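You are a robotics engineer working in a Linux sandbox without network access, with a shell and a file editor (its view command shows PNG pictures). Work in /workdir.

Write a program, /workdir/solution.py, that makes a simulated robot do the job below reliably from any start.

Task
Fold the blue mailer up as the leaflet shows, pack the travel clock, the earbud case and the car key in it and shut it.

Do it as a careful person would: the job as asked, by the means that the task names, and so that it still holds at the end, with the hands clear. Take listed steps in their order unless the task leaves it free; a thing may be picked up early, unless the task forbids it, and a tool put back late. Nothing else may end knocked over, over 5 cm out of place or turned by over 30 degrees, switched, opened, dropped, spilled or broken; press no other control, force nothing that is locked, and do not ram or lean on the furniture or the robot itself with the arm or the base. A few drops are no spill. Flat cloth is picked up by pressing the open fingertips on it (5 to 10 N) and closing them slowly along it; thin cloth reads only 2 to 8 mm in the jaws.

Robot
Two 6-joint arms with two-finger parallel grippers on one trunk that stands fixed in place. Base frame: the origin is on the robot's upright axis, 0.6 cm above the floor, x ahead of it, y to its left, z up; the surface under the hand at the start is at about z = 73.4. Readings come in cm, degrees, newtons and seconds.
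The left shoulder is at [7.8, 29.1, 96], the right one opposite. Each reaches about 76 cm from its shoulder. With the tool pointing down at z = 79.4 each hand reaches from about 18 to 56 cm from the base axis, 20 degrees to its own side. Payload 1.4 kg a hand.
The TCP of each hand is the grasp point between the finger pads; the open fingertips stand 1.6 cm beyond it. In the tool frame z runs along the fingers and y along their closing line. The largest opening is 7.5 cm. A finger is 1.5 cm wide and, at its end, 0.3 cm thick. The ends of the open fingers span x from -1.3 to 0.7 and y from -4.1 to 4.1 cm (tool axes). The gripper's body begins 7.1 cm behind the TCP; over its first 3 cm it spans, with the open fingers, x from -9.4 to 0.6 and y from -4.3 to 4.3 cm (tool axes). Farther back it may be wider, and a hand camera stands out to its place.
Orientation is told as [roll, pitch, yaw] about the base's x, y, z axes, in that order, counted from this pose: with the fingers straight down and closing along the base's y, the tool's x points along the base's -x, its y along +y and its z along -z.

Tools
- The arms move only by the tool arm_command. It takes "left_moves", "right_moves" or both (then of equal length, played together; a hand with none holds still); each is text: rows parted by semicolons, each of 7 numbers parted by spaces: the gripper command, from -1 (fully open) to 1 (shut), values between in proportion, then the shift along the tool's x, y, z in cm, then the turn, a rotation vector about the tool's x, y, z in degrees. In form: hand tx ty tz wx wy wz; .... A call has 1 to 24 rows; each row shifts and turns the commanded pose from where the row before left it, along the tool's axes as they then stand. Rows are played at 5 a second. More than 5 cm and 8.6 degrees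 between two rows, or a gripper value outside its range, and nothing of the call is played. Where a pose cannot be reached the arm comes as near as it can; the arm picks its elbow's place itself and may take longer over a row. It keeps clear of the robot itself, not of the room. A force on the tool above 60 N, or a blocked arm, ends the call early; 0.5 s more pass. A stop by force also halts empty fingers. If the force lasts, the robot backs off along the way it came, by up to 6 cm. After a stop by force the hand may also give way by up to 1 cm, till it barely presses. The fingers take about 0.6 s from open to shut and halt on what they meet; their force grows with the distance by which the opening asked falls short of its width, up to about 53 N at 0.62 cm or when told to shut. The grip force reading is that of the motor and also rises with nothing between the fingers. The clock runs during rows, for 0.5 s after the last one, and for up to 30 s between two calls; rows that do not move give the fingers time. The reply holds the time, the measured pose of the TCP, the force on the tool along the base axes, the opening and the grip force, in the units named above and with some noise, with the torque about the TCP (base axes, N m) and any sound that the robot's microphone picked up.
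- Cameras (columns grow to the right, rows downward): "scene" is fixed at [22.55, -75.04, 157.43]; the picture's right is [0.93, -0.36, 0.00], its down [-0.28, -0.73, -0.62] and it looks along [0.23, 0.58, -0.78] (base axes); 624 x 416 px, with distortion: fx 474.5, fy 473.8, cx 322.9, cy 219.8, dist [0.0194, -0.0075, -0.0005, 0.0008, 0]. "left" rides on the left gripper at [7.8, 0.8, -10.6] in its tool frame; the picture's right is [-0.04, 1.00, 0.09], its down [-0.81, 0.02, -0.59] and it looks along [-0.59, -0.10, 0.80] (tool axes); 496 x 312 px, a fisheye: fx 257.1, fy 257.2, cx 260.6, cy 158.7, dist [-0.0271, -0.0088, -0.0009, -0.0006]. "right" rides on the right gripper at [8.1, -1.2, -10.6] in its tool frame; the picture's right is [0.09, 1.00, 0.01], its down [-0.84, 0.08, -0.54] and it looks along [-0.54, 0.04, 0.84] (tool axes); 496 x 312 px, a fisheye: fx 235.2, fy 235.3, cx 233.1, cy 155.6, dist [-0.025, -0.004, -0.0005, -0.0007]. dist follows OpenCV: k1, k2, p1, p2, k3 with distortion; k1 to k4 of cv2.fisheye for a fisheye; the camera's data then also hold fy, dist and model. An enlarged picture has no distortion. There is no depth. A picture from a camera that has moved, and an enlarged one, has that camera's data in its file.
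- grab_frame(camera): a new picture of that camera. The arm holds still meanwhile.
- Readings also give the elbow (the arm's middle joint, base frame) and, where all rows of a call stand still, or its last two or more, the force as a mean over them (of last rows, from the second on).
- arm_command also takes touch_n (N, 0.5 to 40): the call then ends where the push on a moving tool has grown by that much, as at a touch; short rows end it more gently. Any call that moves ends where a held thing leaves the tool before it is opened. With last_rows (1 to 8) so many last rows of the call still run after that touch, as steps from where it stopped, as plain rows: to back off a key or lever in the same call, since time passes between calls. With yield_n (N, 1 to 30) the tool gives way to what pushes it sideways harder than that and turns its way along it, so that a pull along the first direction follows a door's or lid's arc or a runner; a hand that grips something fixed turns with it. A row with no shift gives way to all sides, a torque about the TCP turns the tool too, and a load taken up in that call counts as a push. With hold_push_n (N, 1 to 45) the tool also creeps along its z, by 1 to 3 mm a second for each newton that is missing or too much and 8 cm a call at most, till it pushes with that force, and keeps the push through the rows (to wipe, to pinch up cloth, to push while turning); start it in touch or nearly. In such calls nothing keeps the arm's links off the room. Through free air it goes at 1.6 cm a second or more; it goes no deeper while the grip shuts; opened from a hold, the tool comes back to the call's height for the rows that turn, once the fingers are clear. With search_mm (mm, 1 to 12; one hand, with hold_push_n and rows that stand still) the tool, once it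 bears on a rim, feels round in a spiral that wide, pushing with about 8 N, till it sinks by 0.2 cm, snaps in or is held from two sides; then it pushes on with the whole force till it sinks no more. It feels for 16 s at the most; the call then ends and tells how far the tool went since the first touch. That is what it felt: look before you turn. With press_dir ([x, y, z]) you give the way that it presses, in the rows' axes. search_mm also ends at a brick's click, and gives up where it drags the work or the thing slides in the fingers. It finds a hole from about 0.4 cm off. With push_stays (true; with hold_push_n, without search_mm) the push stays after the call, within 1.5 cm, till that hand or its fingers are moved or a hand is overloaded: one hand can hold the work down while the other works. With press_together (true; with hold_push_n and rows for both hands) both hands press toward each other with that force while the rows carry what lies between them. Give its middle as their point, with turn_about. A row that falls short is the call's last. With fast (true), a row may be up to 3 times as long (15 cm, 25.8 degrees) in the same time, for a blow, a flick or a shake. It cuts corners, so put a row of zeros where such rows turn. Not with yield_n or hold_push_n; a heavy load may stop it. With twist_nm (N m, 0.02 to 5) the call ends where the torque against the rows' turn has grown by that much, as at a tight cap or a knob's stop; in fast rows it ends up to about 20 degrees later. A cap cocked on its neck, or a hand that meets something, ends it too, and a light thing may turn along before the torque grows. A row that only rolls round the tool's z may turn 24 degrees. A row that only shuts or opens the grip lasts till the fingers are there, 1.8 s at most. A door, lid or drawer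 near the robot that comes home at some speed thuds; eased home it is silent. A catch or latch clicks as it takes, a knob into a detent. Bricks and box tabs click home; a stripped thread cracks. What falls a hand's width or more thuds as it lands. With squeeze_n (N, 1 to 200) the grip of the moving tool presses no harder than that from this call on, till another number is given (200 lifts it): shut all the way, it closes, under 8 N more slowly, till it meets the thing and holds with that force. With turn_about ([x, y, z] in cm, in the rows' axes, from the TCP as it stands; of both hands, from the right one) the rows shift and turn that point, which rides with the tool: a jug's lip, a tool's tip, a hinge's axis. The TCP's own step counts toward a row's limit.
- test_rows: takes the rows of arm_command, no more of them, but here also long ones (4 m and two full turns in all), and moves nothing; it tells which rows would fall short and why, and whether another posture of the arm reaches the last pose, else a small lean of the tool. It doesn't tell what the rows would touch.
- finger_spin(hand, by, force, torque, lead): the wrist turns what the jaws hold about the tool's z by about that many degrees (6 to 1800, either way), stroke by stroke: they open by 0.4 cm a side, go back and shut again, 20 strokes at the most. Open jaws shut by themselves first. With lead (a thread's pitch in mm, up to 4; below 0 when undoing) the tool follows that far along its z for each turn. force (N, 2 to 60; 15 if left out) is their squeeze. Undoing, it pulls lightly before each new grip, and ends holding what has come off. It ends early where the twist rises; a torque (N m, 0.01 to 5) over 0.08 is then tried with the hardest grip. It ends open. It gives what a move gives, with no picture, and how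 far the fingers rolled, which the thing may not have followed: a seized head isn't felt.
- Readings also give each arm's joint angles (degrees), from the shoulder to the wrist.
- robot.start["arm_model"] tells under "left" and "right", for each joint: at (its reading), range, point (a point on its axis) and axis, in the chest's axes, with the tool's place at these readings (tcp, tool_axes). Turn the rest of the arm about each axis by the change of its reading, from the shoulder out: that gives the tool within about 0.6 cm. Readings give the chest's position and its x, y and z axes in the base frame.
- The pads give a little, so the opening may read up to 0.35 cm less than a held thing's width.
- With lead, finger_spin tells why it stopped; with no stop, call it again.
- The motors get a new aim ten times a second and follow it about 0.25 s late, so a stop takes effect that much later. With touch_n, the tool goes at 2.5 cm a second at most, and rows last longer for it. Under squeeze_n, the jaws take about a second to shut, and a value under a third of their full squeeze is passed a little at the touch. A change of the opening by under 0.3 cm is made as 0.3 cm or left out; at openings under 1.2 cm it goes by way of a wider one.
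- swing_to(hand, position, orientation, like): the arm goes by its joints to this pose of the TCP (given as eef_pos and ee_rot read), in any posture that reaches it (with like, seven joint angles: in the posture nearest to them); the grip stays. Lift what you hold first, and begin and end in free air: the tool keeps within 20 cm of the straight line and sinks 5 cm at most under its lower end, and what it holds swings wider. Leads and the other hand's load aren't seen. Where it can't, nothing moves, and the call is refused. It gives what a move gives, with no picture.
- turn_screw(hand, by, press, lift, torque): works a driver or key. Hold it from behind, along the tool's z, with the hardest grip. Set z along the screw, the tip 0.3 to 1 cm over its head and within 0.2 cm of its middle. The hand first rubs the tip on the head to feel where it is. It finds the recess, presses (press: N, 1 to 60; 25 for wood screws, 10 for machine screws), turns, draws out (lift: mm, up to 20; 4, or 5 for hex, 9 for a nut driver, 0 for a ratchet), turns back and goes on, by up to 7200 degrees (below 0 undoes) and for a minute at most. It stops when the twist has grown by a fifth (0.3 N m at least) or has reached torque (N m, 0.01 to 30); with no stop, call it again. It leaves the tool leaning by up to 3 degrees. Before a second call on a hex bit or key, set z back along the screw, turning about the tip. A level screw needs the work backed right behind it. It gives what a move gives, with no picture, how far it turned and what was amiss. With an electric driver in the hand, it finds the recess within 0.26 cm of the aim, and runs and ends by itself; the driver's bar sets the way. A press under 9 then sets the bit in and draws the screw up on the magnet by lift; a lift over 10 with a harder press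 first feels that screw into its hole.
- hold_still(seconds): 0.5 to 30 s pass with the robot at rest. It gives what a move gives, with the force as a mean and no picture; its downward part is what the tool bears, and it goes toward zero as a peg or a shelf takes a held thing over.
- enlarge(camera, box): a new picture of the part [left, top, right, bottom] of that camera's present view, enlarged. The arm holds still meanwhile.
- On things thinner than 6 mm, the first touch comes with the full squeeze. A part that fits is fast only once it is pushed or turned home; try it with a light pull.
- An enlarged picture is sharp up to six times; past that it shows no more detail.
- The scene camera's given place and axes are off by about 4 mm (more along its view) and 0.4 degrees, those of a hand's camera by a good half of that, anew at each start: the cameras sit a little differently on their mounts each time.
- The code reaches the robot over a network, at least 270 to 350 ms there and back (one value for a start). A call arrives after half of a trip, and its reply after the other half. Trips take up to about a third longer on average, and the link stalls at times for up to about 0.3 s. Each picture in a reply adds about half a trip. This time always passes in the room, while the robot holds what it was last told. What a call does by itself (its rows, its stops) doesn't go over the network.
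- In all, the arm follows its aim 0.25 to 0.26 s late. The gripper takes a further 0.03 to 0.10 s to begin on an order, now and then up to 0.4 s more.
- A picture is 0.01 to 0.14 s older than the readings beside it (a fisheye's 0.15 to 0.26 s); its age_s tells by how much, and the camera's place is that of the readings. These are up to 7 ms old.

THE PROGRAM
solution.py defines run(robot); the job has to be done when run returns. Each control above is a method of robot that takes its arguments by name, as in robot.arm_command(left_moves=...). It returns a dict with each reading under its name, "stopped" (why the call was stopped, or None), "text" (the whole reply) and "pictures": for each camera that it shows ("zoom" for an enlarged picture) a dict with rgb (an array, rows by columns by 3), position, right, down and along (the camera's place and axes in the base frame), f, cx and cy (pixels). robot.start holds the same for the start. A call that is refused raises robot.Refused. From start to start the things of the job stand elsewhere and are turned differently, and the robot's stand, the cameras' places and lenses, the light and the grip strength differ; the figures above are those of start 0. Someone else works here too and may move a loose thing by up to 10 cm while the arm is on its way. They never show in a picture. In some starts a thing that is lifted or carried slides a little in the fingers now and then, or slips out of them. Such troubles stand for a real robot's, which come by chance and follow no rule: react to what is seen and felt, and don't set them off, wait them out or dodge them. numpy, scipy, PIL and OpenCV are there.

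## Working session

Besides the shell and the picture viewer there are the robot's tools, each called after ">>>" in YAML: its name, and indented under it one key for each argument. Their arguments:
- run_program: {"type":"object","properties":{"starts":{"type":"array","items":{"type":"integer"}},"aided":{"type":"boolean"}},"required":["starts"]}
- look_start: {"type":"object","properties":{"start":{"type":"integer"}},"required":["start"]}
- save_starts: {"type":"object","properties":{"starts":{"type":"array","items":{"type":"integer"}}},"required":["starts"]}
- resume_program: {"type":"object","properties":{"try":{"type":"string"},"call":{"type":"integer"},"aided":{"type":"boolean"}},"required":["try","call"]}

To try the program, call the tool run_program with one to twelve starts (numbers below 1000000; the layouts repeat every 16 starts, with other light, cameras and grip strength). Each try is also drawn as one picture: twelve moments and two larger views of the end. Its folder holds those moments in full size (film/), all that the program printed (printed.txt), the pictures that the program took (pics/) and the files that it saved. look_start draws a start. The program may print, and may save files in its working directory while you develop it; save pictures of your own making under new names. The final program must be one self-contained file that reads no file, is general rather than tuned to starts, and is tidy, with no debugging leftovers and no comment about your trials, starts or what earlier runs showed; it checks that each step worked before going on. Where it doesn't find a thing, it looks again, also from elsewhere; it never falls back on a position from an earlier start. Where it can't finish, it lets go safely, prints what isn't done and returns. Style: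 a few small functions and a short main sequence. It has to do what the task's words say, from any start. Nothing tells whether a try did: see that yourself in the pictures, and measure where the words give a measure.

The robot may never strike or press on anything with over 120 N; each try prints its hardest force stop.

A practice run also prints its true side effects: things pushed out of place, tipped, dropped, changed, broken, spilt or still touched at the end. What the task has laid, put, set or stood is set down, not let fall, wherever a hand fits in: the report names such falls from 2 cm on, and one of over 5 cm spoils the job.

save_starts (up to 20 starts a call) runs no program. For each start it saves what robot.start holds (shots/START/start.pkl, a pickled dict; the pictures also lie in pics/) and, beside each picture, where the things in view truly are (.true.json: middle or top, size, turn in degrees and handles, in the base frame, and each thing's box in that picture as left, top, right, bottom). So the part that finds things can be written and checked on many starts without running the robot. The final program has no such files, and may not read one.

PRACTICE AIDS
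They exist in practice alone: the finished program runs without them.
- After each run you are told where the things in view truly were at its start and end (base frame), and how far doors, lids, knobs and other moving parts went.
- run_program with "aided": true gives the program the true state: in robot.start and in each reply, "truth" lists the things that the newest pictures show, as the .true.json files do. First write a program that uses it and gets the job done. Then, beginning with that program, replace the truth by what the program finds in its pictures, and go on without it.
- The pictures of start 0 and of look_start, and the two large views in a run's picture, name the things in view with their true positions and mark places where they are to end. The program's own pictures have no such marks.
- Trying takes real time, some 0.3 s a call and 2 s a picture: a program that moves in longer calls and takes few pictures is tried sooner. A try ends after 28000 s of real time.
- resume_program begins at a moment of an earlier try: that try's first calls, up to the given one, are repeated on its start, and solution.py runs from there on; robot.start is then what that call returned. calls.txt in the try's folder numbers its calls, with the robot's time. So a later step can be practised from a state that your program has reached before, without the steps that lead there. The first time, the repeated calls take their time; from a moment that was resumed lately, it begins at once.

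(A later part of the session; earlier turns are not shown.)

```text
truly, parts that move: blue mailer front wall turns from 90 (shut) to 0 (open) degrees: 0 at the start, 0 to 0 on the way, 0 at the end; blue mailer left front ear turns from 90 (shut) to 0 (open) degrees: -0 at the start, -0 to -0 on the way, -0 at the end; blue mailer left lid wing turns from 90 (shut) to 0 (open) degrees: 0 at the start, 0 to 0 on the way, 0 at the end; blue mailer left outer wall turns from 90 (shut) to 0 (open) degrees: -0 at the start, -0 to -0 on the way, -0 at the end; blue mailer left back ear turns from 90 (shut) to 0 (open) degrees: 0 at the start, 0 to 0 on the way, 0 at the end; blue mailer left wall top turns from 90 (shut) to 0 (open) degrees: -0 at the start, -0 to -0 on the way, -0 at the end; blue mailer right front ear turns from 90 (shut) to 0 (open) degrees: -0 at the start, -0 to -0 on the way, -0 at the end; blue mailer lid turns from 90 (shut) to 0 (open) degrees: -0 at the start, -0 to -0 on the way, -0 at the end
TypeError('look_closely() takes 3 positional arguments but 4 were given') [('do', 's.do(c)'), ('<lambda>', "work(c, Step('move the %s out of the way' % name, lambda: fa"), ('put_aside', "set_down(c, pick_up(c, name, choose, 4), goal['key'], 4, 2)"), ('pick_up', 'if not look_closely(c, name, hand, 2)

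start 4: the program ran to its end; ended at 279 s after 164 calls; force stops 0; side effects: none; picture: runs/074_start4/film.png
truly, at the start (base frame, cm): blue mailer middle [35.0, -4.7, 74.8], turned -98.0 degrees; travel clock middle [38.6, -32.9, 75.5], turned 42.0 degrees; blue mailer inside top [35.4, -4.7, 74.9], turned -98.0 degrees; earbud case middle [41.7, 24.9, 75.7], turned -108.0 degrees; car key middle [32.5, 30.9, 75.5], turned 95.0 degrees; blue mailer left inner wall middle [37.7, 15.1, 74.8], turned to 0.0 degrees (shut 90.0, open 0.0); blue mailer right outer wall middle [33.2, -17.6, 74.8], turned to -0.0 degrees (shut 90.0, open 0.0); blue mailer front wall middle [26.0, -3.5, 74.8], turned to 0.0 degrees (shut 90.0, open 0.0); blue mailer right front ear middle [24.5, -15.5, 74.8], turned to -0.0 degrees (shut 90.0, open 0.0); blue mailer left wall top middle [37.2, 11.7, 74.8], turned to 0.0 degrees (shut 90.0, open 0.0); blue mailer right wall top middle [32.8, -21.0, 74.8], turned to 0.0 degrees (shut 90.0, open 0.0); blue mailer left outer wall middle [36.7, 8.2, 74.8], turned to -0.0 degrees (shut 90.0, open 0.0); blue mailer back wall middle [44.0, -5.9, 74.8], turned to -0.0 degrees (shut 90.0, open 0.0); blue mailer right back ear middle [42.2, -17.9, 74.8], turned to 0.0 degrees (shut 90.0, open 0.0); blue mailer left front ear middle [27.8, 8.5, 74.8], turned to -0.0 degrees (shut 90.0, open 0.0); blue mailer right inner wall middle [32.3, -24.4, 74.8], turned to 0.0 degrees (shut 90.0, open 0.0)
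truly, at the end (base frame, cm): blue mailer middle [35.0, -4.7, 74.8], turned -98.0 degrees; travel clock middle [38.6, -32.9, 75.5], turned 42.0 degrees; blue mailer inside top [35.4, -4.7, 74.9], turned -98.0 degrees; earbud case middle [41.7, 24.9, 75.7], turned -108.0 degrees; car key middle [32.5, 30.9, 75.5], turned 95.0 degrees; blue mailer left inner wall middle [37.7, 15.1, 74.8], turned to 0.0 degrees (shut 90.0, open 0.0); blue mailer left wall top middle [37.2, 11.7, 74.8], turned to 0.0 degrees (shut 90.0, open 0.0); blue mailer left outer wall middle [36.7, 8.2, 74.8], turned to -0.0 degrees (shut 90.0, open 0.0); blue mailer left back ear middle [45.5, 6.1, 74.8], turned to 0.0 degrees (shut 90.0, open 0.0); blue mailer right inner wall middle [32.3, -24.4, 74.8], turned to 0.0 degrees (shut 90.0, open 0.0); blue mailer right wall top middle [32.8, -21.0, 74.8], turned to 0.0 degrees (shut 90.0, open 0.0); blue mailer left front ear middle [27.8, 8.5, 74.8], turned to -0.0 degrees (shut 90.0, open 0.0); blue mailer left lid wing middle [54.3, 3.8, 74.8], turned to 0.0 degrees (shut 90.0, open 0.0); blue mailer right outer wall middle [33.2, -17.6, 74.8], turned to -0.0 degrees (shut 90.0, open 0.0); blue mailer right back ear middle [42.2, -17.9, 74.8], turned to 0.0 degrees (shut 90.0, open 0.0); blue mailer right front ear middle [24.5, -15.5, 74.8], turned to -0.0 degrees (shut 90.0, open 0.0)
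truly, parts that move: blue mailer left inner wall turns from 90 (shut) to 0 (open) degrees: 0 at the start, 0 to 0 on the way, 0 at the end; blue mailer right outer wall turns from 90 (shut) to 0 (open) degrees: -0 at the start, -0 to -0 on the way, -0 at the end; blue mailer front wall turns from 90 (shut) to 0 (open) degrees: 0 at the start, 0 to 0 on the way, 0 at the end; blue mailer right front ear turns from 90 (shut) to 0 (open) degrees: -0 at the start, -0 to -0 on the way, -0 at the end; blue mailer left wall top turns from 90 (shut) to 0 (open) degrees: 0 at the start, 0 to 0 on the way, 0 at the end; blue mailer right wall top turns from 90 (shut) to 0 (open) degrees: 0 at the start, 0 to 0 on the way, 0 at the end; blue mailer left outer wall turns from 90 (shut) to 0 (open) degrees: -0 at the start, -0 to -0 on the way, -0 at the end; blue mailer back wall turns from 90 (shut) to 0 (open) degrees: -0 at the start, -0 to -0 on the way, -0 at the end
TypeError('look_closely() takes 3 positional arguments but 4 were given') [('do', 's.do(c)'), ('<lambda>', "work(c, Step('move the %s out of the way' % name, lambda: fa"), ('put_aside', "set_down(c, pick_up(c, name, choose, 4), goal['key'], 4, 2)"), ('pick_up', 'if not look_closely(c, name, hand, 2)

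start 5: the program ran to its end; ended at 262 s after 156 calls; force stops 0; side effects: none; picture: runs/074_start5/film.png
truly, at the start (base frame, cm): blue mailer middle [40.4, 3.4, 74.9], turned 67.0 degrees; travel clock middle [33.0, 50.4, 75.6], turned -67.0 degrees; blue mailer inside top [40.1, 3.5, 75.0], turned 67.0 degrees; earbud case middle [56.9, -20.5, 75.8], turned -88.0 degrees; car key middle [33.3, 37.8, 75.6], turned 10.0 degrees; blue mailer right lid wing middle [28.1, 20.5, 74.9], turned to 0.0 degrees (shut 90.0, open 0.0); blue mailer right back ear middle [36.9, 18.0, 74.9], turned to 0.0 degrees (shut 90.0, open 0.0); blue mailer lid middle [23.9, 10.3, 74.9], turned to -0.0 degrees (shut 90.0, open 0.0); blue mailer right wall top middle [46.8, 18.6, 74.9], turned to 0.0 degrees (shut 90.0, open 0.0); blue mailer right outer wall middle [45.4, 15.3, 74.9], turned to -0.0 degrees (shut 90.0, open 0.0); blue mailer right inner wall middle [48.1, 21.7, 74.9], turned to 0.0 degrees (shut 90.0, open 0.0); blue mailer back wall middle [32.1, 6.8, 74.9], turned to -0.0 degrees (shut 90.0, open 0.0); blue mailer tuck flap middle [16.0, 13.5, 74.9], turned to -0.0 degrees (shut 90.0, open 0.0); blue mailer left inner wall middle [32.8, -15.0, 74.9], turned to 0.0 degrees (shut 90.0, open 0.0); blue mailer right front ear middle [53.3, 11.1, 74.9], turned to -0.0 degrees (shut 90.0, open 0.0); blue mailer left lid wing middle [19.6, 0.1, 74.9], turned to 0.0 degrees (shut 90.0, open 0.0)
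truly, at the end (base frame, cm): blue mailer middle [40.4, 3.4, 74.9], turned 67.0 degrees; travel clock middle [33.0, 50.4, 75.6], turned -67.0 degrees; blue mailer inside top [40.1, 3.5, 75.0], turned 67.0 degrees; earbud case middle [56.9, -20.5, 75.8], turned -88.0 degrees; car key middle [33.3, 37.8, 75.6], turned 10.0 degrees; blue mailer left front ear middle [44.0, -11.3, 74.9], turned to -0.0 degrees (shut 90.0, open 0.0); blue mailer front wall middle [48.8, -0.1, 74.9], turned to 0.0 degrees (shut 90.0, open 0.0); blue mailer tuck flap middle [16.0, 13.5, 74.9], turned to -0.0 degrees (shut 90.0, open 0.0); blue mailer left wall top middle [34.1, -11.9, 74.9], turned to 0.0 degrees (shut 90.0, open 0.0); blue mailer left inner wall middle [32.8, -15.0, 74.9], turned to 0.0 degrees (shut 90.0, open 0.0); blue mailer left outer wall middle [35.4, -8.6, 74.9], turned to -0.0 degrees (shut 90.0, open 0.0); blue mailer lid middle [23.9, 10.3, 74.9], turned to -0.0 degrees (shut 90.0, open 0.0); blue mailer right lid wing middle [28.1, 20.5, 74.9], turned to 0.0 degrees (shut 90.0, open 0.0); blue mailer left lid wing middle [19.6, 0.1, 74.9], turned to 0.0 degrees (shut 90.0, open 0.0); blue mailer back wall middle [32.1, 6.8, 74.9], turned to -0.0 degrees (shut 90.0, open 0.0); blue mailer right back ear middle [36.9, 18.0, 74.9], turned to 0.0 degrees (shut 90.0, open 0.0)
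truly, parts that move: blue mailer right lid wing turns from 90 (shut) to 0 (open) degrees: 0 at the start, 0 to 0 on the way, 0 at the end; blue mailer right back ear turns from 90 (shut) to 0 (open) degrees: 0 at the start, 0 to 0 on the way, 0 at the end; blue mailer lid turns from 90 (shut) to 0 (open) degrees: -0 at the start, -0 to -0 on the way, -0 at the end; blue mailer right wall top turns from 90 (shut) to 0 (open) degrees: 0 at the start, 0 to 0 on the way, 0 at the end; blue mailer right outer wall turns from 90 (shut) to 0 (open) degrees: -0 at the start, -0 to -0 on the way, -0 at the end; blue mailer right inner wall turns from 90 (shut) to 0 (open) degrees: 0 at the start, 0 to 0 on the way, 0 at the end; blue mailer back wall turns from 90 (shut) to 0 (open) degrees: -0 at the start, -0 to -0 on the way, -0 at the end; blue mailer tuck flap turns from 90 (shut) to 0 (open) degrees: -0 at the start, -0 to -0 on the way, -0 at the end
TypeError('look_closely() takes 3 positional arguments but 4 were given') [('do', 's.do(c)'), ('<lambda>', "work(c, Step('move the %s out of the way' % name, lambda: fa"), ('put_aside', "set_down(c, pick_up(c, name, choose, 4), goal['key'], 4, 2)"), ('pick_up', 'if not look_closely(c, name, hand, 2)

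start 6: the program ran to its end; ended at 292 s after 172 calls; force stops 0; side effects: none; picture: runs/074_start6/film.png
truly, at the start (base frame, cm): blue mailer middle [27.8, -13.5, 74.3], turned -83.0 degrees; travel clock middle [50.8, -32.3, 75.2], turned 165.0 degrees; blue mailer inside top [28.2, -13.4, 74.5], turned -83.0 degrees; earbud case middle [56.5, 26.9, 75.3], turned -12.0 degrees; car key middle [28.6, 15.7, 75.0], turned 151.0 degrees; blue mailer right back ear middle [38.2, -24.4, 74.3], turned to 0.0 degrees (shut 90.0, open 0.0); blue mailer right outer wall middle [29.4, -26.4, 74.3], turned to -0.0 degrees (shut 90.0, open 0.0); blue mailer right wall top middle [29.9, -29.8, 74.3], turned to 0.0 degrees (shut 90.0, open 0.0); blue mailer back wall middle [36.8, -12.3, 74.3], turned to -0.0 degrees (shut 90.0, open 0.0); blue mailer right inner wall middle [30.3, -33.2, 74.3], turned to 0.0 degrees (shut 90.0, open 0.0); blue mailer right lid wing middle [47.0, -22.2, 74.3], turned to 0.0 degrees (shut 90.0, open 0.0); blue mailer right front ear middle [20.5, -26.6, 74.3], turned to -0.0 degrees (shut 90.0, open 0.0); blue mailer left inner wall middle [25.3, 6.3, 74.3], turned to 0.0 degrees (shut 90.0, open 0.0); blue mailer lid middle [45.6, -11.2, 74.3], turned to -0.0 degrees (shut 90.0, open 0.0); blue mailer left wall top middle [25.7, 2.9, 74.3], turned to 0.0 degrees (shut 90.0, open 0.0); blue mailer front wall middle [18.8, -14.6, 74.3], turned to 0.0 degrees (shut 90.0, open 0.0)
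truly, at the end (base frame, cm): blue mailer middle [27.8, -13.5, 74.3], turned -83.0 degrees; travel clock middle [50.8, -32.3, 75.2], turned 165.0 degrees; blue mailer inside top [28.2, -13.4, 74.5], turned -83.0 degrees; earbud case middle [56.5, 26.9, 75.3], turned -12.0 degrees; car key middle [28.6, 15.7, 75.0], turned 151.0 degrees; blue mailer left inner wall middle [25.3, 6.3, 74.3], turned to 0.0 degrees (shut 90.0, open 0.0); blue mailer left wall top middle [25.7, 2.9, 74.3], turned to 0.0 degrees (shut 90.0, open 0.0); blue mailer left outer wall middle [26.2, -0.6, 74.3], turned to -0.0 degrees (shut 90.0, open 0.0); blue mailer left back ear middle [35.1, -0.3, 74.3], turned to 0.0 degrees (shut 90.0, open 0.0); blue mailer left front ear middle [17.4, -2.6, 74.3], turned to -0.0 degrees (shut 90.0, open 0.0); blue mailer left lid wing middle [44.3, -0.3, 74.3], turned to 0.0 degrees (shut 90.0, open 0.0); blue mailer right back ear middle [38.2, -24.4, 74.3], turned to 0.0 degrees (shut 90.0, open 0.0); blue mailer right lid wing middle [47.0, -22.2, 74.3], turned to 0.0 degrees (shut 90.0, open 0.0); blue mailer right inner wall middle [30.3, -33.2, 74.3], turned to 0.0 degrees (shut 90.0, open 0.0); blue mailer right wall top middle [29.9, -29.8, 74.3], turned to 0.0 degrees (shut 90.0, open 0.0); blue mailer right outer wall middle [29.4, -26.4, 74.3], turned to -0.0 degrees (shut 90.0, open 0.0)
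truly, parts that move: blue mailer right back ear turns from 90 (shut) to 0 (open) degrees: 0 at the start, 0 to 0 on the way, 0 at the end; blue mailer right outer wall turns from 90 (shut) to 0 (open) degrees: -0 at the start, -0 to -0 on the way, -0 at the end; blue mailer right wall top turns from 90 (shut) to 0 (open) degrees: 0 at the start, 0 to 0 on the way, 0 at the end; blue mailer back wall turns from 90 (shut) to 0 (open) degrees: -0 at the start, -0 to -0 on the way, -0 at the end; blue mailer right inner wall turns from 90 (shut) to 0 (open) degrees: 0 at the start, 0 to 0 on the way, 0 at the end; blue mailer right lid wing turns from 90 (shut) to 0 (open) degrees: 0 at the start, 0 to 0 on the way, 0 at the end; blue mailer right front ear turns from 90 (shut) to 0 (open) degrees: -0 at the start, -0 to -0 on the way, -0 at the end; blue mailer left inner wall turns from 90 (shut) to 0 (open) degrees: 0 at the start, 0 to 0 on the way, 0 at the end
TypeError('look_closely() takes 3 positional arguments but 4 were given') [('do', 's.do(c)'), ('<lambda>', "work(c, Step('move the %s out of the way' % name, lambda: fa"), ('put_aside', "set_down(c, pick_up(c, name, choose, 4), goal['key'], 4, 2)"), ('pick_up', 'if not look_closely(c, name, hand, 2)

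start 7: the program ran to its end; ended at 174 s after 118 calls; force stops 0; side effects: none; picture: runs/074_start7/film.png
truly, at the start (base frame, cm): blue mailer middle [46.9, -29.9, 74.8], turned -45.0 degrees; travel clock middle [53.5, -2.4, 75.6], turned 61.0 degrees; blue mailer inside top [47.2, -29.6, 75.0], turned -45.0 degrees; earbud case middle [51.2, 7.0, 75.8], turned 103.0 degrees; car key middle [37.8, -56.0, 75.5], turned -100.0 degrees; blue mailer left front ear middle [32.1, -27.6, 74.8], turned to -0.0 degrees (shut 90.0, open 0.0); blue mailer left wall top middle [35.2, -18.2, 74.8], turned to -0.0 degrees (shut 90.0, open 0.0); blue mailer left outer wall middle [37.7, -20.7, 74.8], turned to -0.0 degrees (shut 90.0, open 0.0); blue mailer left inner wall middle [32.8, -15.8, 74.8], turned to 0.0 degrees (shut 90.0, open 0.0); blue mailer front wall middle [40.6, -36.3, 74.8], turned to 0.0 degrees (shut 90.0, open 0.0); blue mailer left back ear middle [44.6, -15.0, 74.8], turned to 0.0 degrees (shut 90.0, open 0.0); blue mailer back wall middle [53.3, -23.4, 74.8], turned to -0.0 degrees (shut 90.0, open 0.0); blue mailer right front ear middle [49.2, -44.7, 74.8], turned to -0.0 degrees (shut 90.0, open 0.0); blue mailer left lid wing middle [51.8, -9.3, 74.8], turned to 0.0 degrees (shut 90.0, open 0.0); blue mailer right outer wall middle [56.2, -39.0, 74.8], turned to -0.0 degrees (shut 90.0, open 0.0); blue mailer lid middle [59.6, -17.1, 74.8], turned to -0.0 degrees (shut 90.0, open 0.0)
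truly, at the end (base frame, cm): blue mailer middle [46.9, -29.9, 74.8], turned -45.0 degrees; travel clock middle [53.5, -2.4, 75.6], turned 61.0 degrees; blue mailer inside top [47.2, -29.6, 75.0], turned -45.0 degrees; earbud case middle [51.2, 7.0, 75.8], turned 103.0 degrees; car key middle [37.8, -56.0, 75.5], turned -100.0 degrees; blue mailer left lid wing middle [51.8, -9.3, 74.8], turned to 0.0 degrees (shut 90.0, open 0.0); blue mailer left back ear middle [44.6, -15.0, 74.8], turned to 0.0 degrees (shut 90.0, open 0.0); blue mailer left inner wall middle [32.8, -15.8, 74.8], turned to 0.0 degrees (shut 90.0, open 0.0); blue mailer left wall top middle [35.2, -18.2, 74.8], turned to -0.0 degrees (shut 90.0, open 0.0); blue mailer left front ear middle [32.1, -27.6, 74.8], turned to -0.0 degrees (shut 90.0, open 0.0); blue mailer left outer wall middle [37.7, -20.7, 74.8], turned to -0.0 degrees (shut 90.0, open 0.0); blue mailer tuck flap middle [65.6, -11.1, 74.8], turned to -0.0 degrees (shut 90.0, open 0.0); blue mailer lid middle [59.6, -17.1, 74.8], turned to -0.0 degrees (shut 90.0, open 0.0); blue mailer front wall middle [40.6, -36.3, 74.8], turned to 0.0 degrees (shut 90.0, open 0.0); blue mailer back wall middle [53.3, -23.4, 74.8], turned to -0.0 degrees (shut 90.0, open 0.0); blue mailer right lid wing middle [67.5, -24.9, 74.8], turned to 0.0 degrees (shut 90.0, open 0.0)
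truly, parts that move: blue mailer left front ear turns from 90 (shut) to 0 (open) degrees: -0 at the start, -0 to -0 on the way, -0 at the end; blue mailer left wall top turns from 90 (shut) to 0 (open) degrees: -0 at the start, -0 to -0 on the way, -0 at the end; blue mailer left outer wall turns from 90 (shut) to 0 (open) degrees: -0 at the start, -0 to -0 on the way, -0 at the end; blue mailer left inner wall turns from 90 (shut) to 0 (open) degrees: 0 at the start, 0 to 0 on the way, 0 at the end; blue mailer front wall turns from 90 (shut) to 0 (open) degrees: 0 at the start, 0 to 0 on the way, 0 at the end; blue mailer left back ear turns from 90 (shut) to 0 (open) degrees: 0 at the start, 0 to 0 on the way, 0 at the end; blue mailer back wall turns from 90 (shut) to 0 (open) degrees: -0 at the start, -0 to -0 on the way, -0 at the end; blue mailer right front ear turns from 90 (shut) to 0 (open) degrees: -0 at the start, -0 to -0 on the way, -0 at the end
TypeError('look_closely() takes 3 positional arguments but 4 were given') [('do', 's.do(c)'), ('<lambda>', "work(c, Step('move the %s out of the way' % name, lambda: fa"), ('put_aside', "set_down(c, pick_up(c, name, choose, 4), goal['key'], 4, 2)"), ('pick_up', 'if not look_closely(c, name, hand, 2)

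start 8: the program ran to its end; ended at 226 s after 143 calls; force stops 0; side effects: none; picture: runs/074_start8/film.png
truly, at the start (base frame, cm): blue mailer middle [40.1, 9.6, 73.5], turned -112.0 degrees; travel clock middle [52.6, 41.3, 74.2], turned -87.0 degrees; blue mailer inside top [40.5, 9.4, 73.7], turned -112.0 degrees; earbud case middle [25.8, 42.6, 74.5], turned -94.0 degrees; car key middle [44.0, -30.2, 74.2], turned -148.0 degrees; blue mailer left front ear middle [36.5, 24.2, 73.5], turned to -0.0 degrees (shut 90.0, open 0.0); blue mailer left wall top middle [46.4, 24.8, 73.5], turned to 0.0 degrees (shut 90.0, open 0.0); blue mailer left inner wall middle [47.7, 28.0, 73.5], turned to 0.0 degrees (shut 90.0, open 0.0); blue mailer left outer wall middle [45.1, 21.6, 73.5], turned to -0.0 degrees (shut 90.0, open 0.0); blue mailer front wall middle [31.8, 13.0, 73.5], turned to 0.0 degrees (shut 90.0, open 0.0); blue mailer left back ear middle [53.0, 17.4, 73.5], turned to 0.0 degrees (shut 90.0, open 0.0); blue mailer right inner wall middle [32.6, -8.9, 73.5], turned to 0.0 degrees (shut 90.0, open 0.0); blue mailer right front ear middle [27.3, 1.7, 73.5], turned to -0.0 degrees (shut 90.0, open 0.0); blue mailer back wall middle [48.5, 6.1, 73.5], turned to -0.0 degrees (shut 90.0, open 0.0); blue mailer right wall top middle [33.9, -5.7, 73.5], turned to 0.0 degrees (shut 90.0, open 0.0); blue mailer right outer wall middle [35.2, -2.5, 73.5], turned to -0.0 degrees (shut 90.0, open 0.0)
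truly, at the end (base frame, cm): blue mailer middle [40.1, 9.6, 73.5], turned -112.0 degrees; travel clock middle [52.6, 41.3, 74.2], turned -87.0 degrees; blue mailer inside top [40.5, 9.4, 73.7], turned -112.0 degrees; earbud case middle [25.8, 42.6, 74.5], turned -94.0 degrees; car key middle [44.0, -30.2, 74.2], turned -148.0 degrees; blue mailer left front ear middle [36.5, 24.2, 73.5], turned to -0.0 degrees (shut 90.0, open 0.0); blue mailer front wall middle [31.8, 13.0, 73.5], turned to 0.0 degrees (shut 90.0, open 0.0); blue mailer left outer wall middle [45.1, 21.6, 73.5], turned to -0.0 degrees (shut 90.0, open 0.0); blue mailer left wall top middle [46.4, 24.8, 73.5], turned to 0.0 degrees (shut 90.0, open 0.0); blue mailer left inner wall middle [47.7, 28.0, 73.5], turned to 0.0 degrees (shut 90.0, open 0.0); blue mailer right lid wing middle [52.6, -7.5, 73.5], turned to 0.0 degrees (shut 90.0, open 0.0); blue mailer right inner wall middle [32.6, -8.9, 73.5], turned to 0.0 degrees (shut 90.0, open 0.0); blue mailer right back ear middle [43.8, -5.0, 73.5], turned to 0.0 degrees (shut 90.0, open 0.0); blue mailer left back ear middle [53.0, 17.4, 73.5], turned to 0.0 degrees (shut 90.0, open 0.0); blue mailer right front ear middle [27.3, 1.7, 73.5], turned to -0.0 degrees (shut 90.0, open 0.0); blue mailer back wall middle [48.5, 6.1, 73.5], turned to -0.0 degrees (shut 90.0, open 0.0)
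truly, parts that move: blue mailer left front ear turns from 90 (shut) to 0 (open) degrees: -0 at the start, -0 to -0 on the way, -0 at the end; blue mailer left wall top turns from 90 (shut) to 0 (open) degrees: 0 at the start, 0 to 0 on the way, 0 at the end; blue mailer left inner wall turns from 90 (shut) to 0 (open) degrees: 0 at the start, 0 to 0 on the way, 0 at the end; blue mailer left outer wall turns from 90 (shut) to 0 (open) degrees: -0 at the start, -0 to -0 on the way, -0 at the end; blue mailer front wall turns from 90 (shut) to 0 (open) degrees: 0 at the start, 0 to 0 on the way, 0 at the end; blue mailer left back ear turns from 90 (shut) to 0 (open) degrees: 0 at the start, 0 to 0 on the way, 0 at the end; blue mailer right inner wall turns from 90 (shut) to 0 (open) degrees: 0 at the start, 0 to 0 on the way, 0 at the end; blue mailer right front ear turns from 90 (shut) to 0 (open) degrees: -0 at the start, -0 to -0 on the way, -0 at the end
TypeError('look_closely() takes 3 positional arguments but 4 were given') [('do', 's.do(c)'), ('<lambda>', "work(c, Step('move the %s out of the way' % name, lambda: fa"), ('put_aside', "set_down(c, pick_up(c, name, choose, 4), goal['key'], 4, 2)"), ('pick_up', 'if not look_closely(c, name, hand, 2)

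start 10: the program ran to its end; ended at 290 s after 169 calls; force stops 0; side effects: none; picture: runs/074_start10/film.png
truly, at the start (base frame, cm): blue mailer middle [33.4, -5.0, 73.8], turned -154.0 degrees; travel clock middle [43.1, 26.6, 74.6], turned -70.0 degrees; blue mailer inside top [33.6, -5.3, 73.9], turned -154.0 degrees; earbud case middle [24.6, -55.1, 74.6], turned -145.0 degrees; car key middle [26.9, 30.9, 74.5], turned -154.0 degrees; blue mailer front wall middle [29.4, 3.1, 73.8], turned to 0.0 degrees (shut 90.0, open 0.0); blue mailer left front ear middle [40.3, 8.4, 73.8], turned to -0.0 degrees (shut 90.0, open 0.0); blue mailer left outer wall middle [45.1, 0.8, 73.8], turned to -0.0 degrees (shut 90.0, open 0.0); blue mailer left wall top middle [48.2, 2.3, 73.8], turned to 0.0 degrees (shut 90.0, open 0.0); blue mailer right front ear middle [18.6, -2.4, 73.8], turned to -0.0 degrees (shut 90.0, open 0.0); blue mailer right back ear middle [26.5, -18.4, 73.8], turned to 0.0 degrees (shut 90.0, open 0.0); blue mailer left inner wall middle [51.3, 3.9, 73.8], turned to 0.0 degrees (shut 90.0, open 0.0); blue mailer right lid wing middle [31.5, -26.0, 73.8], turned to 0.0 degrees (shut 90.0, open 0.0); blue mailer right outer wall middle [21.8, -10.8, 73.8], turned to -0.0 degrees (shut 90.0, open 0.0); blue mailer back wall middle [37.5, -13.1, 73.8], turned to -0.0 degrees (shut 90.0, open 0.0); blue mailer right wall top middle [18.7, -12.3, 73.8], turned to -0.0 degrees (shut 90.0, open 0.0)
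truly, at the end (base frame, cm): blue mailer middle [33.4, -5.0, 73.8], turned -154.0 degrees; travel clock middle [43.1, 26.6, 74.6], turned -70.0 degrees; blue mailer inside top [33.6, -5.3, 73.9], turned -154.0 degrees; earbud case middle [24.6, -55.1, 74.6], turned -145.0 degrees; car key middle [26.9, 30.9, 74.5], turned -154.0 degrees; blue mailer tuck flap middle [45.2, -28.7, 73.8], turned to -0.0 degrees (shut 90.0, open 0.0); blue mailer right lid wing middle [31.5, -26.0, 73.8], turned to 0.0 degrees (shut 90.0, open 0.0); blue mailer lid middle [41.4, -21.1, 73.8], turned to -0.0 degrees (shut 90.0, open 0.0); blue mailer right back ear middle [26.5, -18.4, 73.8], turned to 0.0 degrees (shut 90.0, open 0.0); blue mailer back wall middle [37.5, -13.1, 73.8], turned to -0.0 degrees (shut 90.0, open 0.0); blue mailer front wall middle [29.4, 3.1, 73.8], turned to 0.0 degrees (shut 90.0, open 0.0); blue mailer left lid wing middle [51.3, -16.2, 73.8], turned to 0.0 degrees (shut 90.0, open 0.0); blue mailer left front ear middle [40.3, 8.4, 73.8], turned to -0.0 degrees (shut 90.0, open 0.0); blue mailer right front ear middle [18.6, -2.4, 73.8], turned to -0.0 degrees (shut 90.0, open 0.0); blue mailer right outer wall middle [21.8, -10.8, 73.8], turned to -0.0 degrees (shut 90.0, open 0.0); blue mailer right wall top middle [18.7, -12.3, 73.8], turned to -0.0 degrees (shut 90.0, open 0.0)
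truly, parts that move: blue mailer front wall turns from 90 (shut) to 0 (open) degrees: 0 at the start, 0 to 0 on the way, 0 at the end; blue mailer left front ear turns from 90 (shut) to 0 (open) degrees: -0 at the start, -0 to -0 on the way, -0 at the end; blue mailer left outer wall turns from 90 (shut) to 0 (open) degrees: -0 at the start, -0 to -0 on the way, -0 at the end; blue mailer left wall top turns from 90 (shut) to 0 (open) degrees: 0 at the start, 0 to 0 on the way, 0 at the end; blue mailer right front ear turns from 90 (shut) to 0 (open) degrees: -0 at the start, -0 to -0 on the way, -0 at the end; blue mailer right back ear turns from 90 (shut) to 0 (open) degrees: 0 at the start, 0 to 0 on the way, 0 at the end; blue mailer left inner wall turns from 90 (shut) to 0 (open) degrees: 0 at the start, 0 to 0 on the way, 0 at the end; blue mailer right lid wing turns from 90 (shut) to 0 (open) degrees: 0 at the start, 0 to 0 on the way, 0 at the end
Stopped: the car key cannot be found. Not done: find the three things; lay the blank ready; raise the front and back walls; fold the ears in; lock the side walls; pack the three things; shut the lid.

start 11: the program ran to its end; ended at 180 s after 119 calls; force stops 0; side effects: none; picture: runs/074_start11/film.png
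truly, at the start (base frame, cm): blue mailer middle [45.9, -11.2, 73.2], turned 137.0 degrees; travel clock middle [58.8, 10.3, 73.9], turned -103.0 degrees; blue mailer inside top [45.7, -11.5, 73.3], turned 137.0 degrees; earbud case middle [44.0, -40.5, 74.1], turned 80.0 degrees; car key middle [39.7, 19.7, 73.9], turned -140.0 degrees; blue mailer lid middle [33.7, -24.4, 73.2], turned to -0.0 degrees (shut 90.0, open 0.0); blue mailer right inner wall middle [31.3, 2.3, 73.2], turned to -0.0 degrees (shut 90.0, open 0.0); blue mailer back wall middle [39.8, -17.9, 73.2], turned to -0.0 degrees (shut 90.0, open 0.0); blue mailer right wall top middle [33.9, 0.0, 73.2], turned to -0.0 degrees (shut 90.0, open 0.0); blue mailer right lid wing middle [25.6, -16.9, 73.2], turned to -0.0 degrees (shut 90.0, open 0.0); blue mailer right outer wall middle [36.4, -2.4, 73.2], turned to -0.0 degrees (shut 90.0, open 0.0); blue mailer right back ear middle [31.0, -9.5, 73.2], turned to -0.0 degrees (shut 90.0, open 0.0); blue mailer right front ear middle [43.1, 3.5, 73.2], turned to -0.0 degrees (shut 90.0, open 0.0); blue mailer tuck flap middle [27.9, -30.6, 73.2], turned to -0.0 degrees (shut 90.0, open 0.0); blue mailer left lid wing middle [41.8, -31.9, 73.2], turned to 0.0 degrees (shut 90.0, open 0.0); blue mailer left back ear middle [48.8, -26.0, 73.2], turned to 0.0 degrees (shut 90.0, open 0.0)
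truly, at the end (base frame, cm): blue mailer middle [45.9, -11.2, 73.2], turned 137.0 degrees; travel clock middle [58.8, 10.3, 73.9], turned -103.0 degrees; blue mailer inside top [45.7, -11.5, 73.3], turned 137.0 degrees; earbud case middle [44.0, -40.5, 74.1], turned 80.0 degrees; car key middle [39.7, 19.7, 73.9], turned -140.0 degrees; blue mailer left lid wing middle [41.8, -31.9, 73.2], turned to 0.0 degrees (shut 90.0, open 0.0); blue mailer left back ear middle [48.8, -26.0, 73.2], turned to 0.0 degrees (shut 90.0, open 0.0); blue mailer tuck flap middle [27.9, -30.6, 73.2], turned to -0.0 degrees (shut 90.0, open 0.0); blue mailer lid middle [33.7, -24.4, 73.2], turned to -0.0 degrees (shut 90.0, open 0.0); blue mailer left inner wall middle [60.5, -24.8, 73.2], turned to 0.0 degrees (shut 90.0, open 0.0); blue mailer left wall top middle [58.0, -22.5, 73.2], turned to 0.0 degrees (shut 90.0, open 0.0); blue mailer back wall middle [39.8, -17.9, 73.2], turned to -0.0 degrees (shut 90.0, open 0.0); blue mailer left outer wall middle [55.5, -20.1, 73.2], turned to -0.0 degrees (shut 90.0, open 0.0); blue mailer right inner wall middle [31.3, 2.3, 73.2], turned to -0.0 degrees (shut 90.0, open 0.0); blue mailer right lid wing middle [25.6, -16.9, 73.2], turned to -0.0 degrees (shut 90.0, open 0.0); blue mailer right wall top middle [33.9, 0.0, 73.2], turned to -0.0 degrees (shut 90.0, open 0.0)
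truly, parts that move: blue mailer lid turns from 90 (shut) to 0 (open) degrees: -0 at the start, -0 to -0 on the way, -0 at the end; blue mailer right inner wall turns from 90 (shut) to 0 (open) degrees: -0 at the start, -0 to -0 on the way, -0 at the end; blue mailer back wall turns from 90 (shut) to 0 (open) degrees: -0 at the start, -0 to -0 on the way, -0 at the end; blue mailer right wall top turns from 90 (shut) to 0 (open) degrees: -0 at the start, -0 to -0 on the way, -0 at the end; blue mailer right lid wing turns from 90 (shut) to 0 (open) degrees: -0 at the start, -0 to -0 on the way, -0 at the end; blue mailer right outer wall turns from 90 (shut) to 0 (open) degrees: -0 at the start, -0 to -0 on the way, -0 at the end; blue mailer right back ear turns from 90 (shut) to 0 (open) degrees: -0 at the start, -0 to -0 on the way, -0 at the end; blue mailer right front ear turns from 90 (shut) to 0 (open) degrees: -0 at the start, -0 to -0 on the way, -0 at the end
TypeError('look_closely() takes 3 positional arguments but 4 were given') [('do', 's.do(c)'), ('<lambda>', "work(c, Step('move the %s out of the way' % name, lambda: fa"), ('put_aside', "set_down(c, pick_up(c, name, choose, 4), goal['key'], 4, 2)"), ('pick_up', 'if not look_closely(c, name, hand, 2)

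start 12: the program ran to its end; ended at 234 s after 137 calls; force stops 0; side effects: none; picture: runs/074_start12/film.png
truly, at the start (base frame, cm): blue mailer middle [32.7, -16.3, 73.8], turned -70.0 degrees; travel clock middle [51.1, 13.7, 74.6], turned 74.0 degrees; blue mailer inside top [33.1, -16.1, 74.0], turned -70.0 degrees; earbud case middle [36.9, 17.1, 74.7], turned 121.0 degrees; car key middle [32.8, -40.6, 74.5], turned 161.0 degrees; blue mailer left inner wall middle [25.8, 2.4, 73.8], turned to 0.0 degrees (shut 90.0, open 0.0); blue mailer left wall top middle [27.0, -0.8, 73.8], turned to 0.0 degrees (shut 90.0, open 0.0); blue mailer left back ear middle [36.9, -1.8, 73.8], turned to 0.0 degrees (shut 90.0, open 0.0); blue mailer left outer wall middle [28.2, -4.1, 73.8], turned to -0.0 degrees (shut 90.0, open 0.0); blue mailer right front ear middle [28.6, -30.7, 73.8], turned to -0.0 degrees (shut 90.0, open 0.0); blue mailer right outer wall middle [37.3, -28.4, 73.8], turned to -0.0 degrees (shut 90.0, open 0.0); blue mailer left lid wing middle [45.8, 0.4, 73.8], turned to 0.0 degrees (shut 90.0, open 0.0); blue mailer front wall middle [24.3, -19.4, 73.8], turned to 0.0 degrees (shut 90.0, open 0.0); blue mailer right wall top middle [38.5, -31.7, 73.8], turned to 0.0 degrees (shut 90.0, open 0.0); blue mailer right inner wall middle [39.7, -34.9, 73.8], turned to 0.0 degrees (shut 90.0, open 0.0); blue mailer left front ear middle [20.2, -8.0, 73.8], turned to -0.0 degrees (shut 90.0, open 0.0)
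truly, at the end (base frame, cm): blue mailer middle [32.7, -16.3, 73.8], turned -70.0 degrees; travel clock middle [51.1, 13.7, 74.6], turned 74.0 degrees; blue mailer inside top [33.1, -16.1, 74.0], turned -70.0 degrees; earbud case middle [36.9, 17.1, 74.7], turned 121.0 degrees; car key middle [32.8, -40.6, 74.5], turned 161.0 degrees; blue mailer left inner wall middle [25.8, 2.4, 73.8], turned to 0.0 degrees (shut 90.0, open 0.0); blue mailer left back ear middle [36.9, -1.8, 73.8], turned to 0.0 degrees (shut 90.0, open 0.0); blue mailer left lid wing middle [45.8, 0.4, 73.8], turned to 0.0 degrees (shut 90.0, open 0.0); blue mailer left wall top middle [27.0, -0.8, 73.8], turned to 0.0 degrees (shut 90.0, open 0.0); blue mailer left outer wall middle [28.2, -4.1, 73.8], turned to -0.0 degrees (shut 90.0, open 0.0); blue mailer left front ear middle [20.2, -8.0, 73.8], turned to -0.0 degrees (shut 90.0, open 0.0); blue mailer front wall middle [24.3, -19.4, 73.8], turned to 0.0 degrees (shut 90.0, open 0.0); blue mailer lid middle [49.6, -10.0, 73.8], turned to -0.0 degrees (shut 90.0, open 0.0); blue mailer right front ear middle [28.6, -30.7, 73.8], turned to -0.0 degrees (shut 90.0, open 0.0); blue mailer back wall middle [41.2, -13.1, 73.8], turned to -0.0 degrees (shut 90.0, open 0.0); blue mailer tuck flap middle [57.6, -7.0, 73.8], turned to -0.0 degrees (shut 90.0, open 0.0)
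truly, parts that move: blue mailer left inner wall turns from 90 (shut) to 0 (open) degrees: 0 at the start, 0 to 0 on the way, 0 at the end; blue mailer left wall top turns from 90 (shut) to 0 (open) degrees: 0 at the start, 0 to 0 on the way, 0 at the end; blue mailer left back ear turns from 90 (shut) to 0 (open) degrees: 0 at the start, 0 to 0 on the way, 0 at the end; blue mailer left outer wall turns from 90 (shut) to 0 (open) degrees: -0 at the start, -0 to -0 on the way, -0 at the end; blue mailer right front ear turns from 90 (shut) to 0 (open) degrees: -0 at the start, -0 to -0 on the way, -0 at the end; blue mailer right outer wall turns from 90 (shut) to 0 (open) degrees: -0 at the start, -0 to -0 on the way, -0 at the end; blue mailer left lid wing turns from 90 (shut) to 0 (open) degrees: 0 at the start, 0 to 0 on the way, 0 at the end; blue mailer front wall turns from 90 (shut) to 0 (open) degrees: 0 at the start, 0 to 0 on the way, 0 at the end
TypeError('look_closely() takes 3 positional arguments but 4 were given') [('do', 's.do(c)'), ('<lambda>', "work(c, Step('move the %s out of the way' % name, lambda: fa"), ('put_aside', "set_down(c, pick_up(c, name, choose, 4), goal['key'], 4, 2)"), ('pick_up', 'if not look_closely(c, name, hand, 2)

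start 13: the program ran to its end; ended at 206 s after 132 calls; force stops 0; side effects: none; picture: runs/074_start13/film.png
truly, at the start (base frame, cm): blue mailer middle [40.8, 1.5, 75.0], turned -86.0 degrees; travel clock middle [44.5, -29.0, 75.7], turned -151.0 degrees; blue mailer inside top [41.2, 1.6, 75.1], turned -86.0 degrees; earbud case middle [36.4, 42.0, 75.8], turned 107.0 degrees; car key middle [43.4, 33.3, 75.7], turned -76.0 degrees; blue mailer right front ear middle [32.6, -11.1, 75.0], turned to -0.0 degrees (shut 90.0, open 0.0); blue mailer front wall middle [31.8, 1.0, 75.0], turned to 0.0 degrees (shut 90.0, open 0.0); blue mailer left inner wall middle [39.5, 21.4, 75.0], turned to 0.0 degrees (shut 90.0, open 0.0); blue mailer right outer wall middle [41.6, -11.4, 75.0], turned to -0.0 degrees (shut 90.0, open 0.0); blue mailer left wall top middle [39.8, 18.0, 75.0], turned to 0.0 degrees (shut 90.0, open 0.0); blue mailer left front ear middle [31.1, 13.1, 75.0], turned to -0.0 degrees (shut 90.0, open 0.0); blue mailer right wall top middle [41.8, -14.9, 75.0], turned to 0.0 degrees (shut 90.0, open 0.0); blue mailer left outer wall middle [40.0, 14.5, 75.0], turned to -0.0 degrees (shut 90.0, open 0.0); blue mailer right inner wall middle [42.0, -18.3, 75.0], turned to 0.0 degrees (shut 90.0, open 0.0); blue mailer left back ear middle [48.9, 14.2, 75.0], turned to 0.0 degrees (shut 90.0, open 0.0); blue mailer right back ear middle [50.5, -10.0, 75.0], turned to 0.0 degrees (shut 90.0, open 0.0)
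truly, at the end (base frame, cm): blue mailer middle [40.8, 1.5, 75.0], turned -86.0 degrees; travel clock middle [44.5, -29.0, 75.7], turned -151.0 degrees; blue mailer inside top [41.2, 1.6, 75.1], turned -86.0 degrees; earbud case middle [36.4, 42.0, 75.8], turned 107.0 degrees; car key middle [43.4, 33.3, 75.7], turned -76.0 degrees; blue mailer left inner wall middle [39.5, 21.4, 75.0], turned to 0.0 degrees (shut 90.0, open 0.0); blue mailer left wall top middle [39.8, 18.0, 75.0], turned to 0.0 degrees (shut 90.0, open 0.0); blue mailer left outer wall middle [40.0, 14.5, 75.0], turned to -0.0 degrees (shut 90.0, open 0.0); blue mailer left back ear middle [48.9, 14.2, 75.0], turned to 0.0 degrees (shut 90.0, open 0.0); blue mailer left front ear middle [31.1, 13.1, 75.0], turned to -0.0 degrees (shut 90.0, open 0.0); blue mailer right front ear middle [32.6, -11.1, 75.0], turned to -0.0 degrees (shut 90.0, open 0.0); blue mailer right wall top middle [41.8, -14.9, 75.0], turned to 0.0 degrees (shut 90.0, open 0.0); blue mailer right inner wall middle [42.0, -18.3, 75.0], turned to 0.0 degrees (shut 90.0, open 0.0); blue mailer left lid wing middle [58.1, 13.7, 75.0], turned to 0.0 degrees (shut 90.0, open 0.0); blue mailer right outer wall middle [41.6, -11.4, 75.0], turned to -0.0 degrees (shut 90.0, open 0.0); blue mailer right back ear middle [50.5, -10.0, 75.0], turned to 0.0 degrees (shut 90.0, open 0.0)
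truly, parts that move: blue mailer right front ear turns from 90 (shut) to 0 (open) degrees: -0 at the start, -0 to -0 on the way, -0 at the end; blue mailer front wall turns from 90 (shut) to 0 (open) degrees: 0 at the start, 0 to 0 on the way, 0 at the end; blue mailer left inner wall turns from 90 (shut) to 0 (open) degrees: 0 at the start, 0 to 0 on the way, 0 at the end; blue mailer right outer wall turns from 90 (shut) to 0 (open) degrees: -0 at the start, -0 to -0 on the way, -0 at the end; blue mailer left wall top turns from 90 (shut) to 0 (open) degrees: 0 at the start, 0 to 0 on the way, 0 at the end; blue mailer left front ear turns from 90 (shut) to 0 (open) degrees: -0 at the start, -0 to -0 on the way, -0 at the end; blue mailer right wall top turns from 90 (shut) to 0 (open) degrees: 0 at the start, 0 to 0 on the way, 0 at the end; blue mailer left outer wall turns from 90 (shut) to 0 (open) degrees: -0 at the start, -0 to -0 on the way, -0 at the end
TypeError('look_closely() takes 3 positional arguments but 4 were given') [('do', 's.do(c)'), ('<lambda>', "work(c, Step('move the %s out of the way' % name, lambda: fa"), ('put_aside', "set_down(c, pick_up(c, name, choose, 4), goal['key'], 4, 2)"), ('pick_up', 'if not look_closely(c, name, hand, 2)
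```

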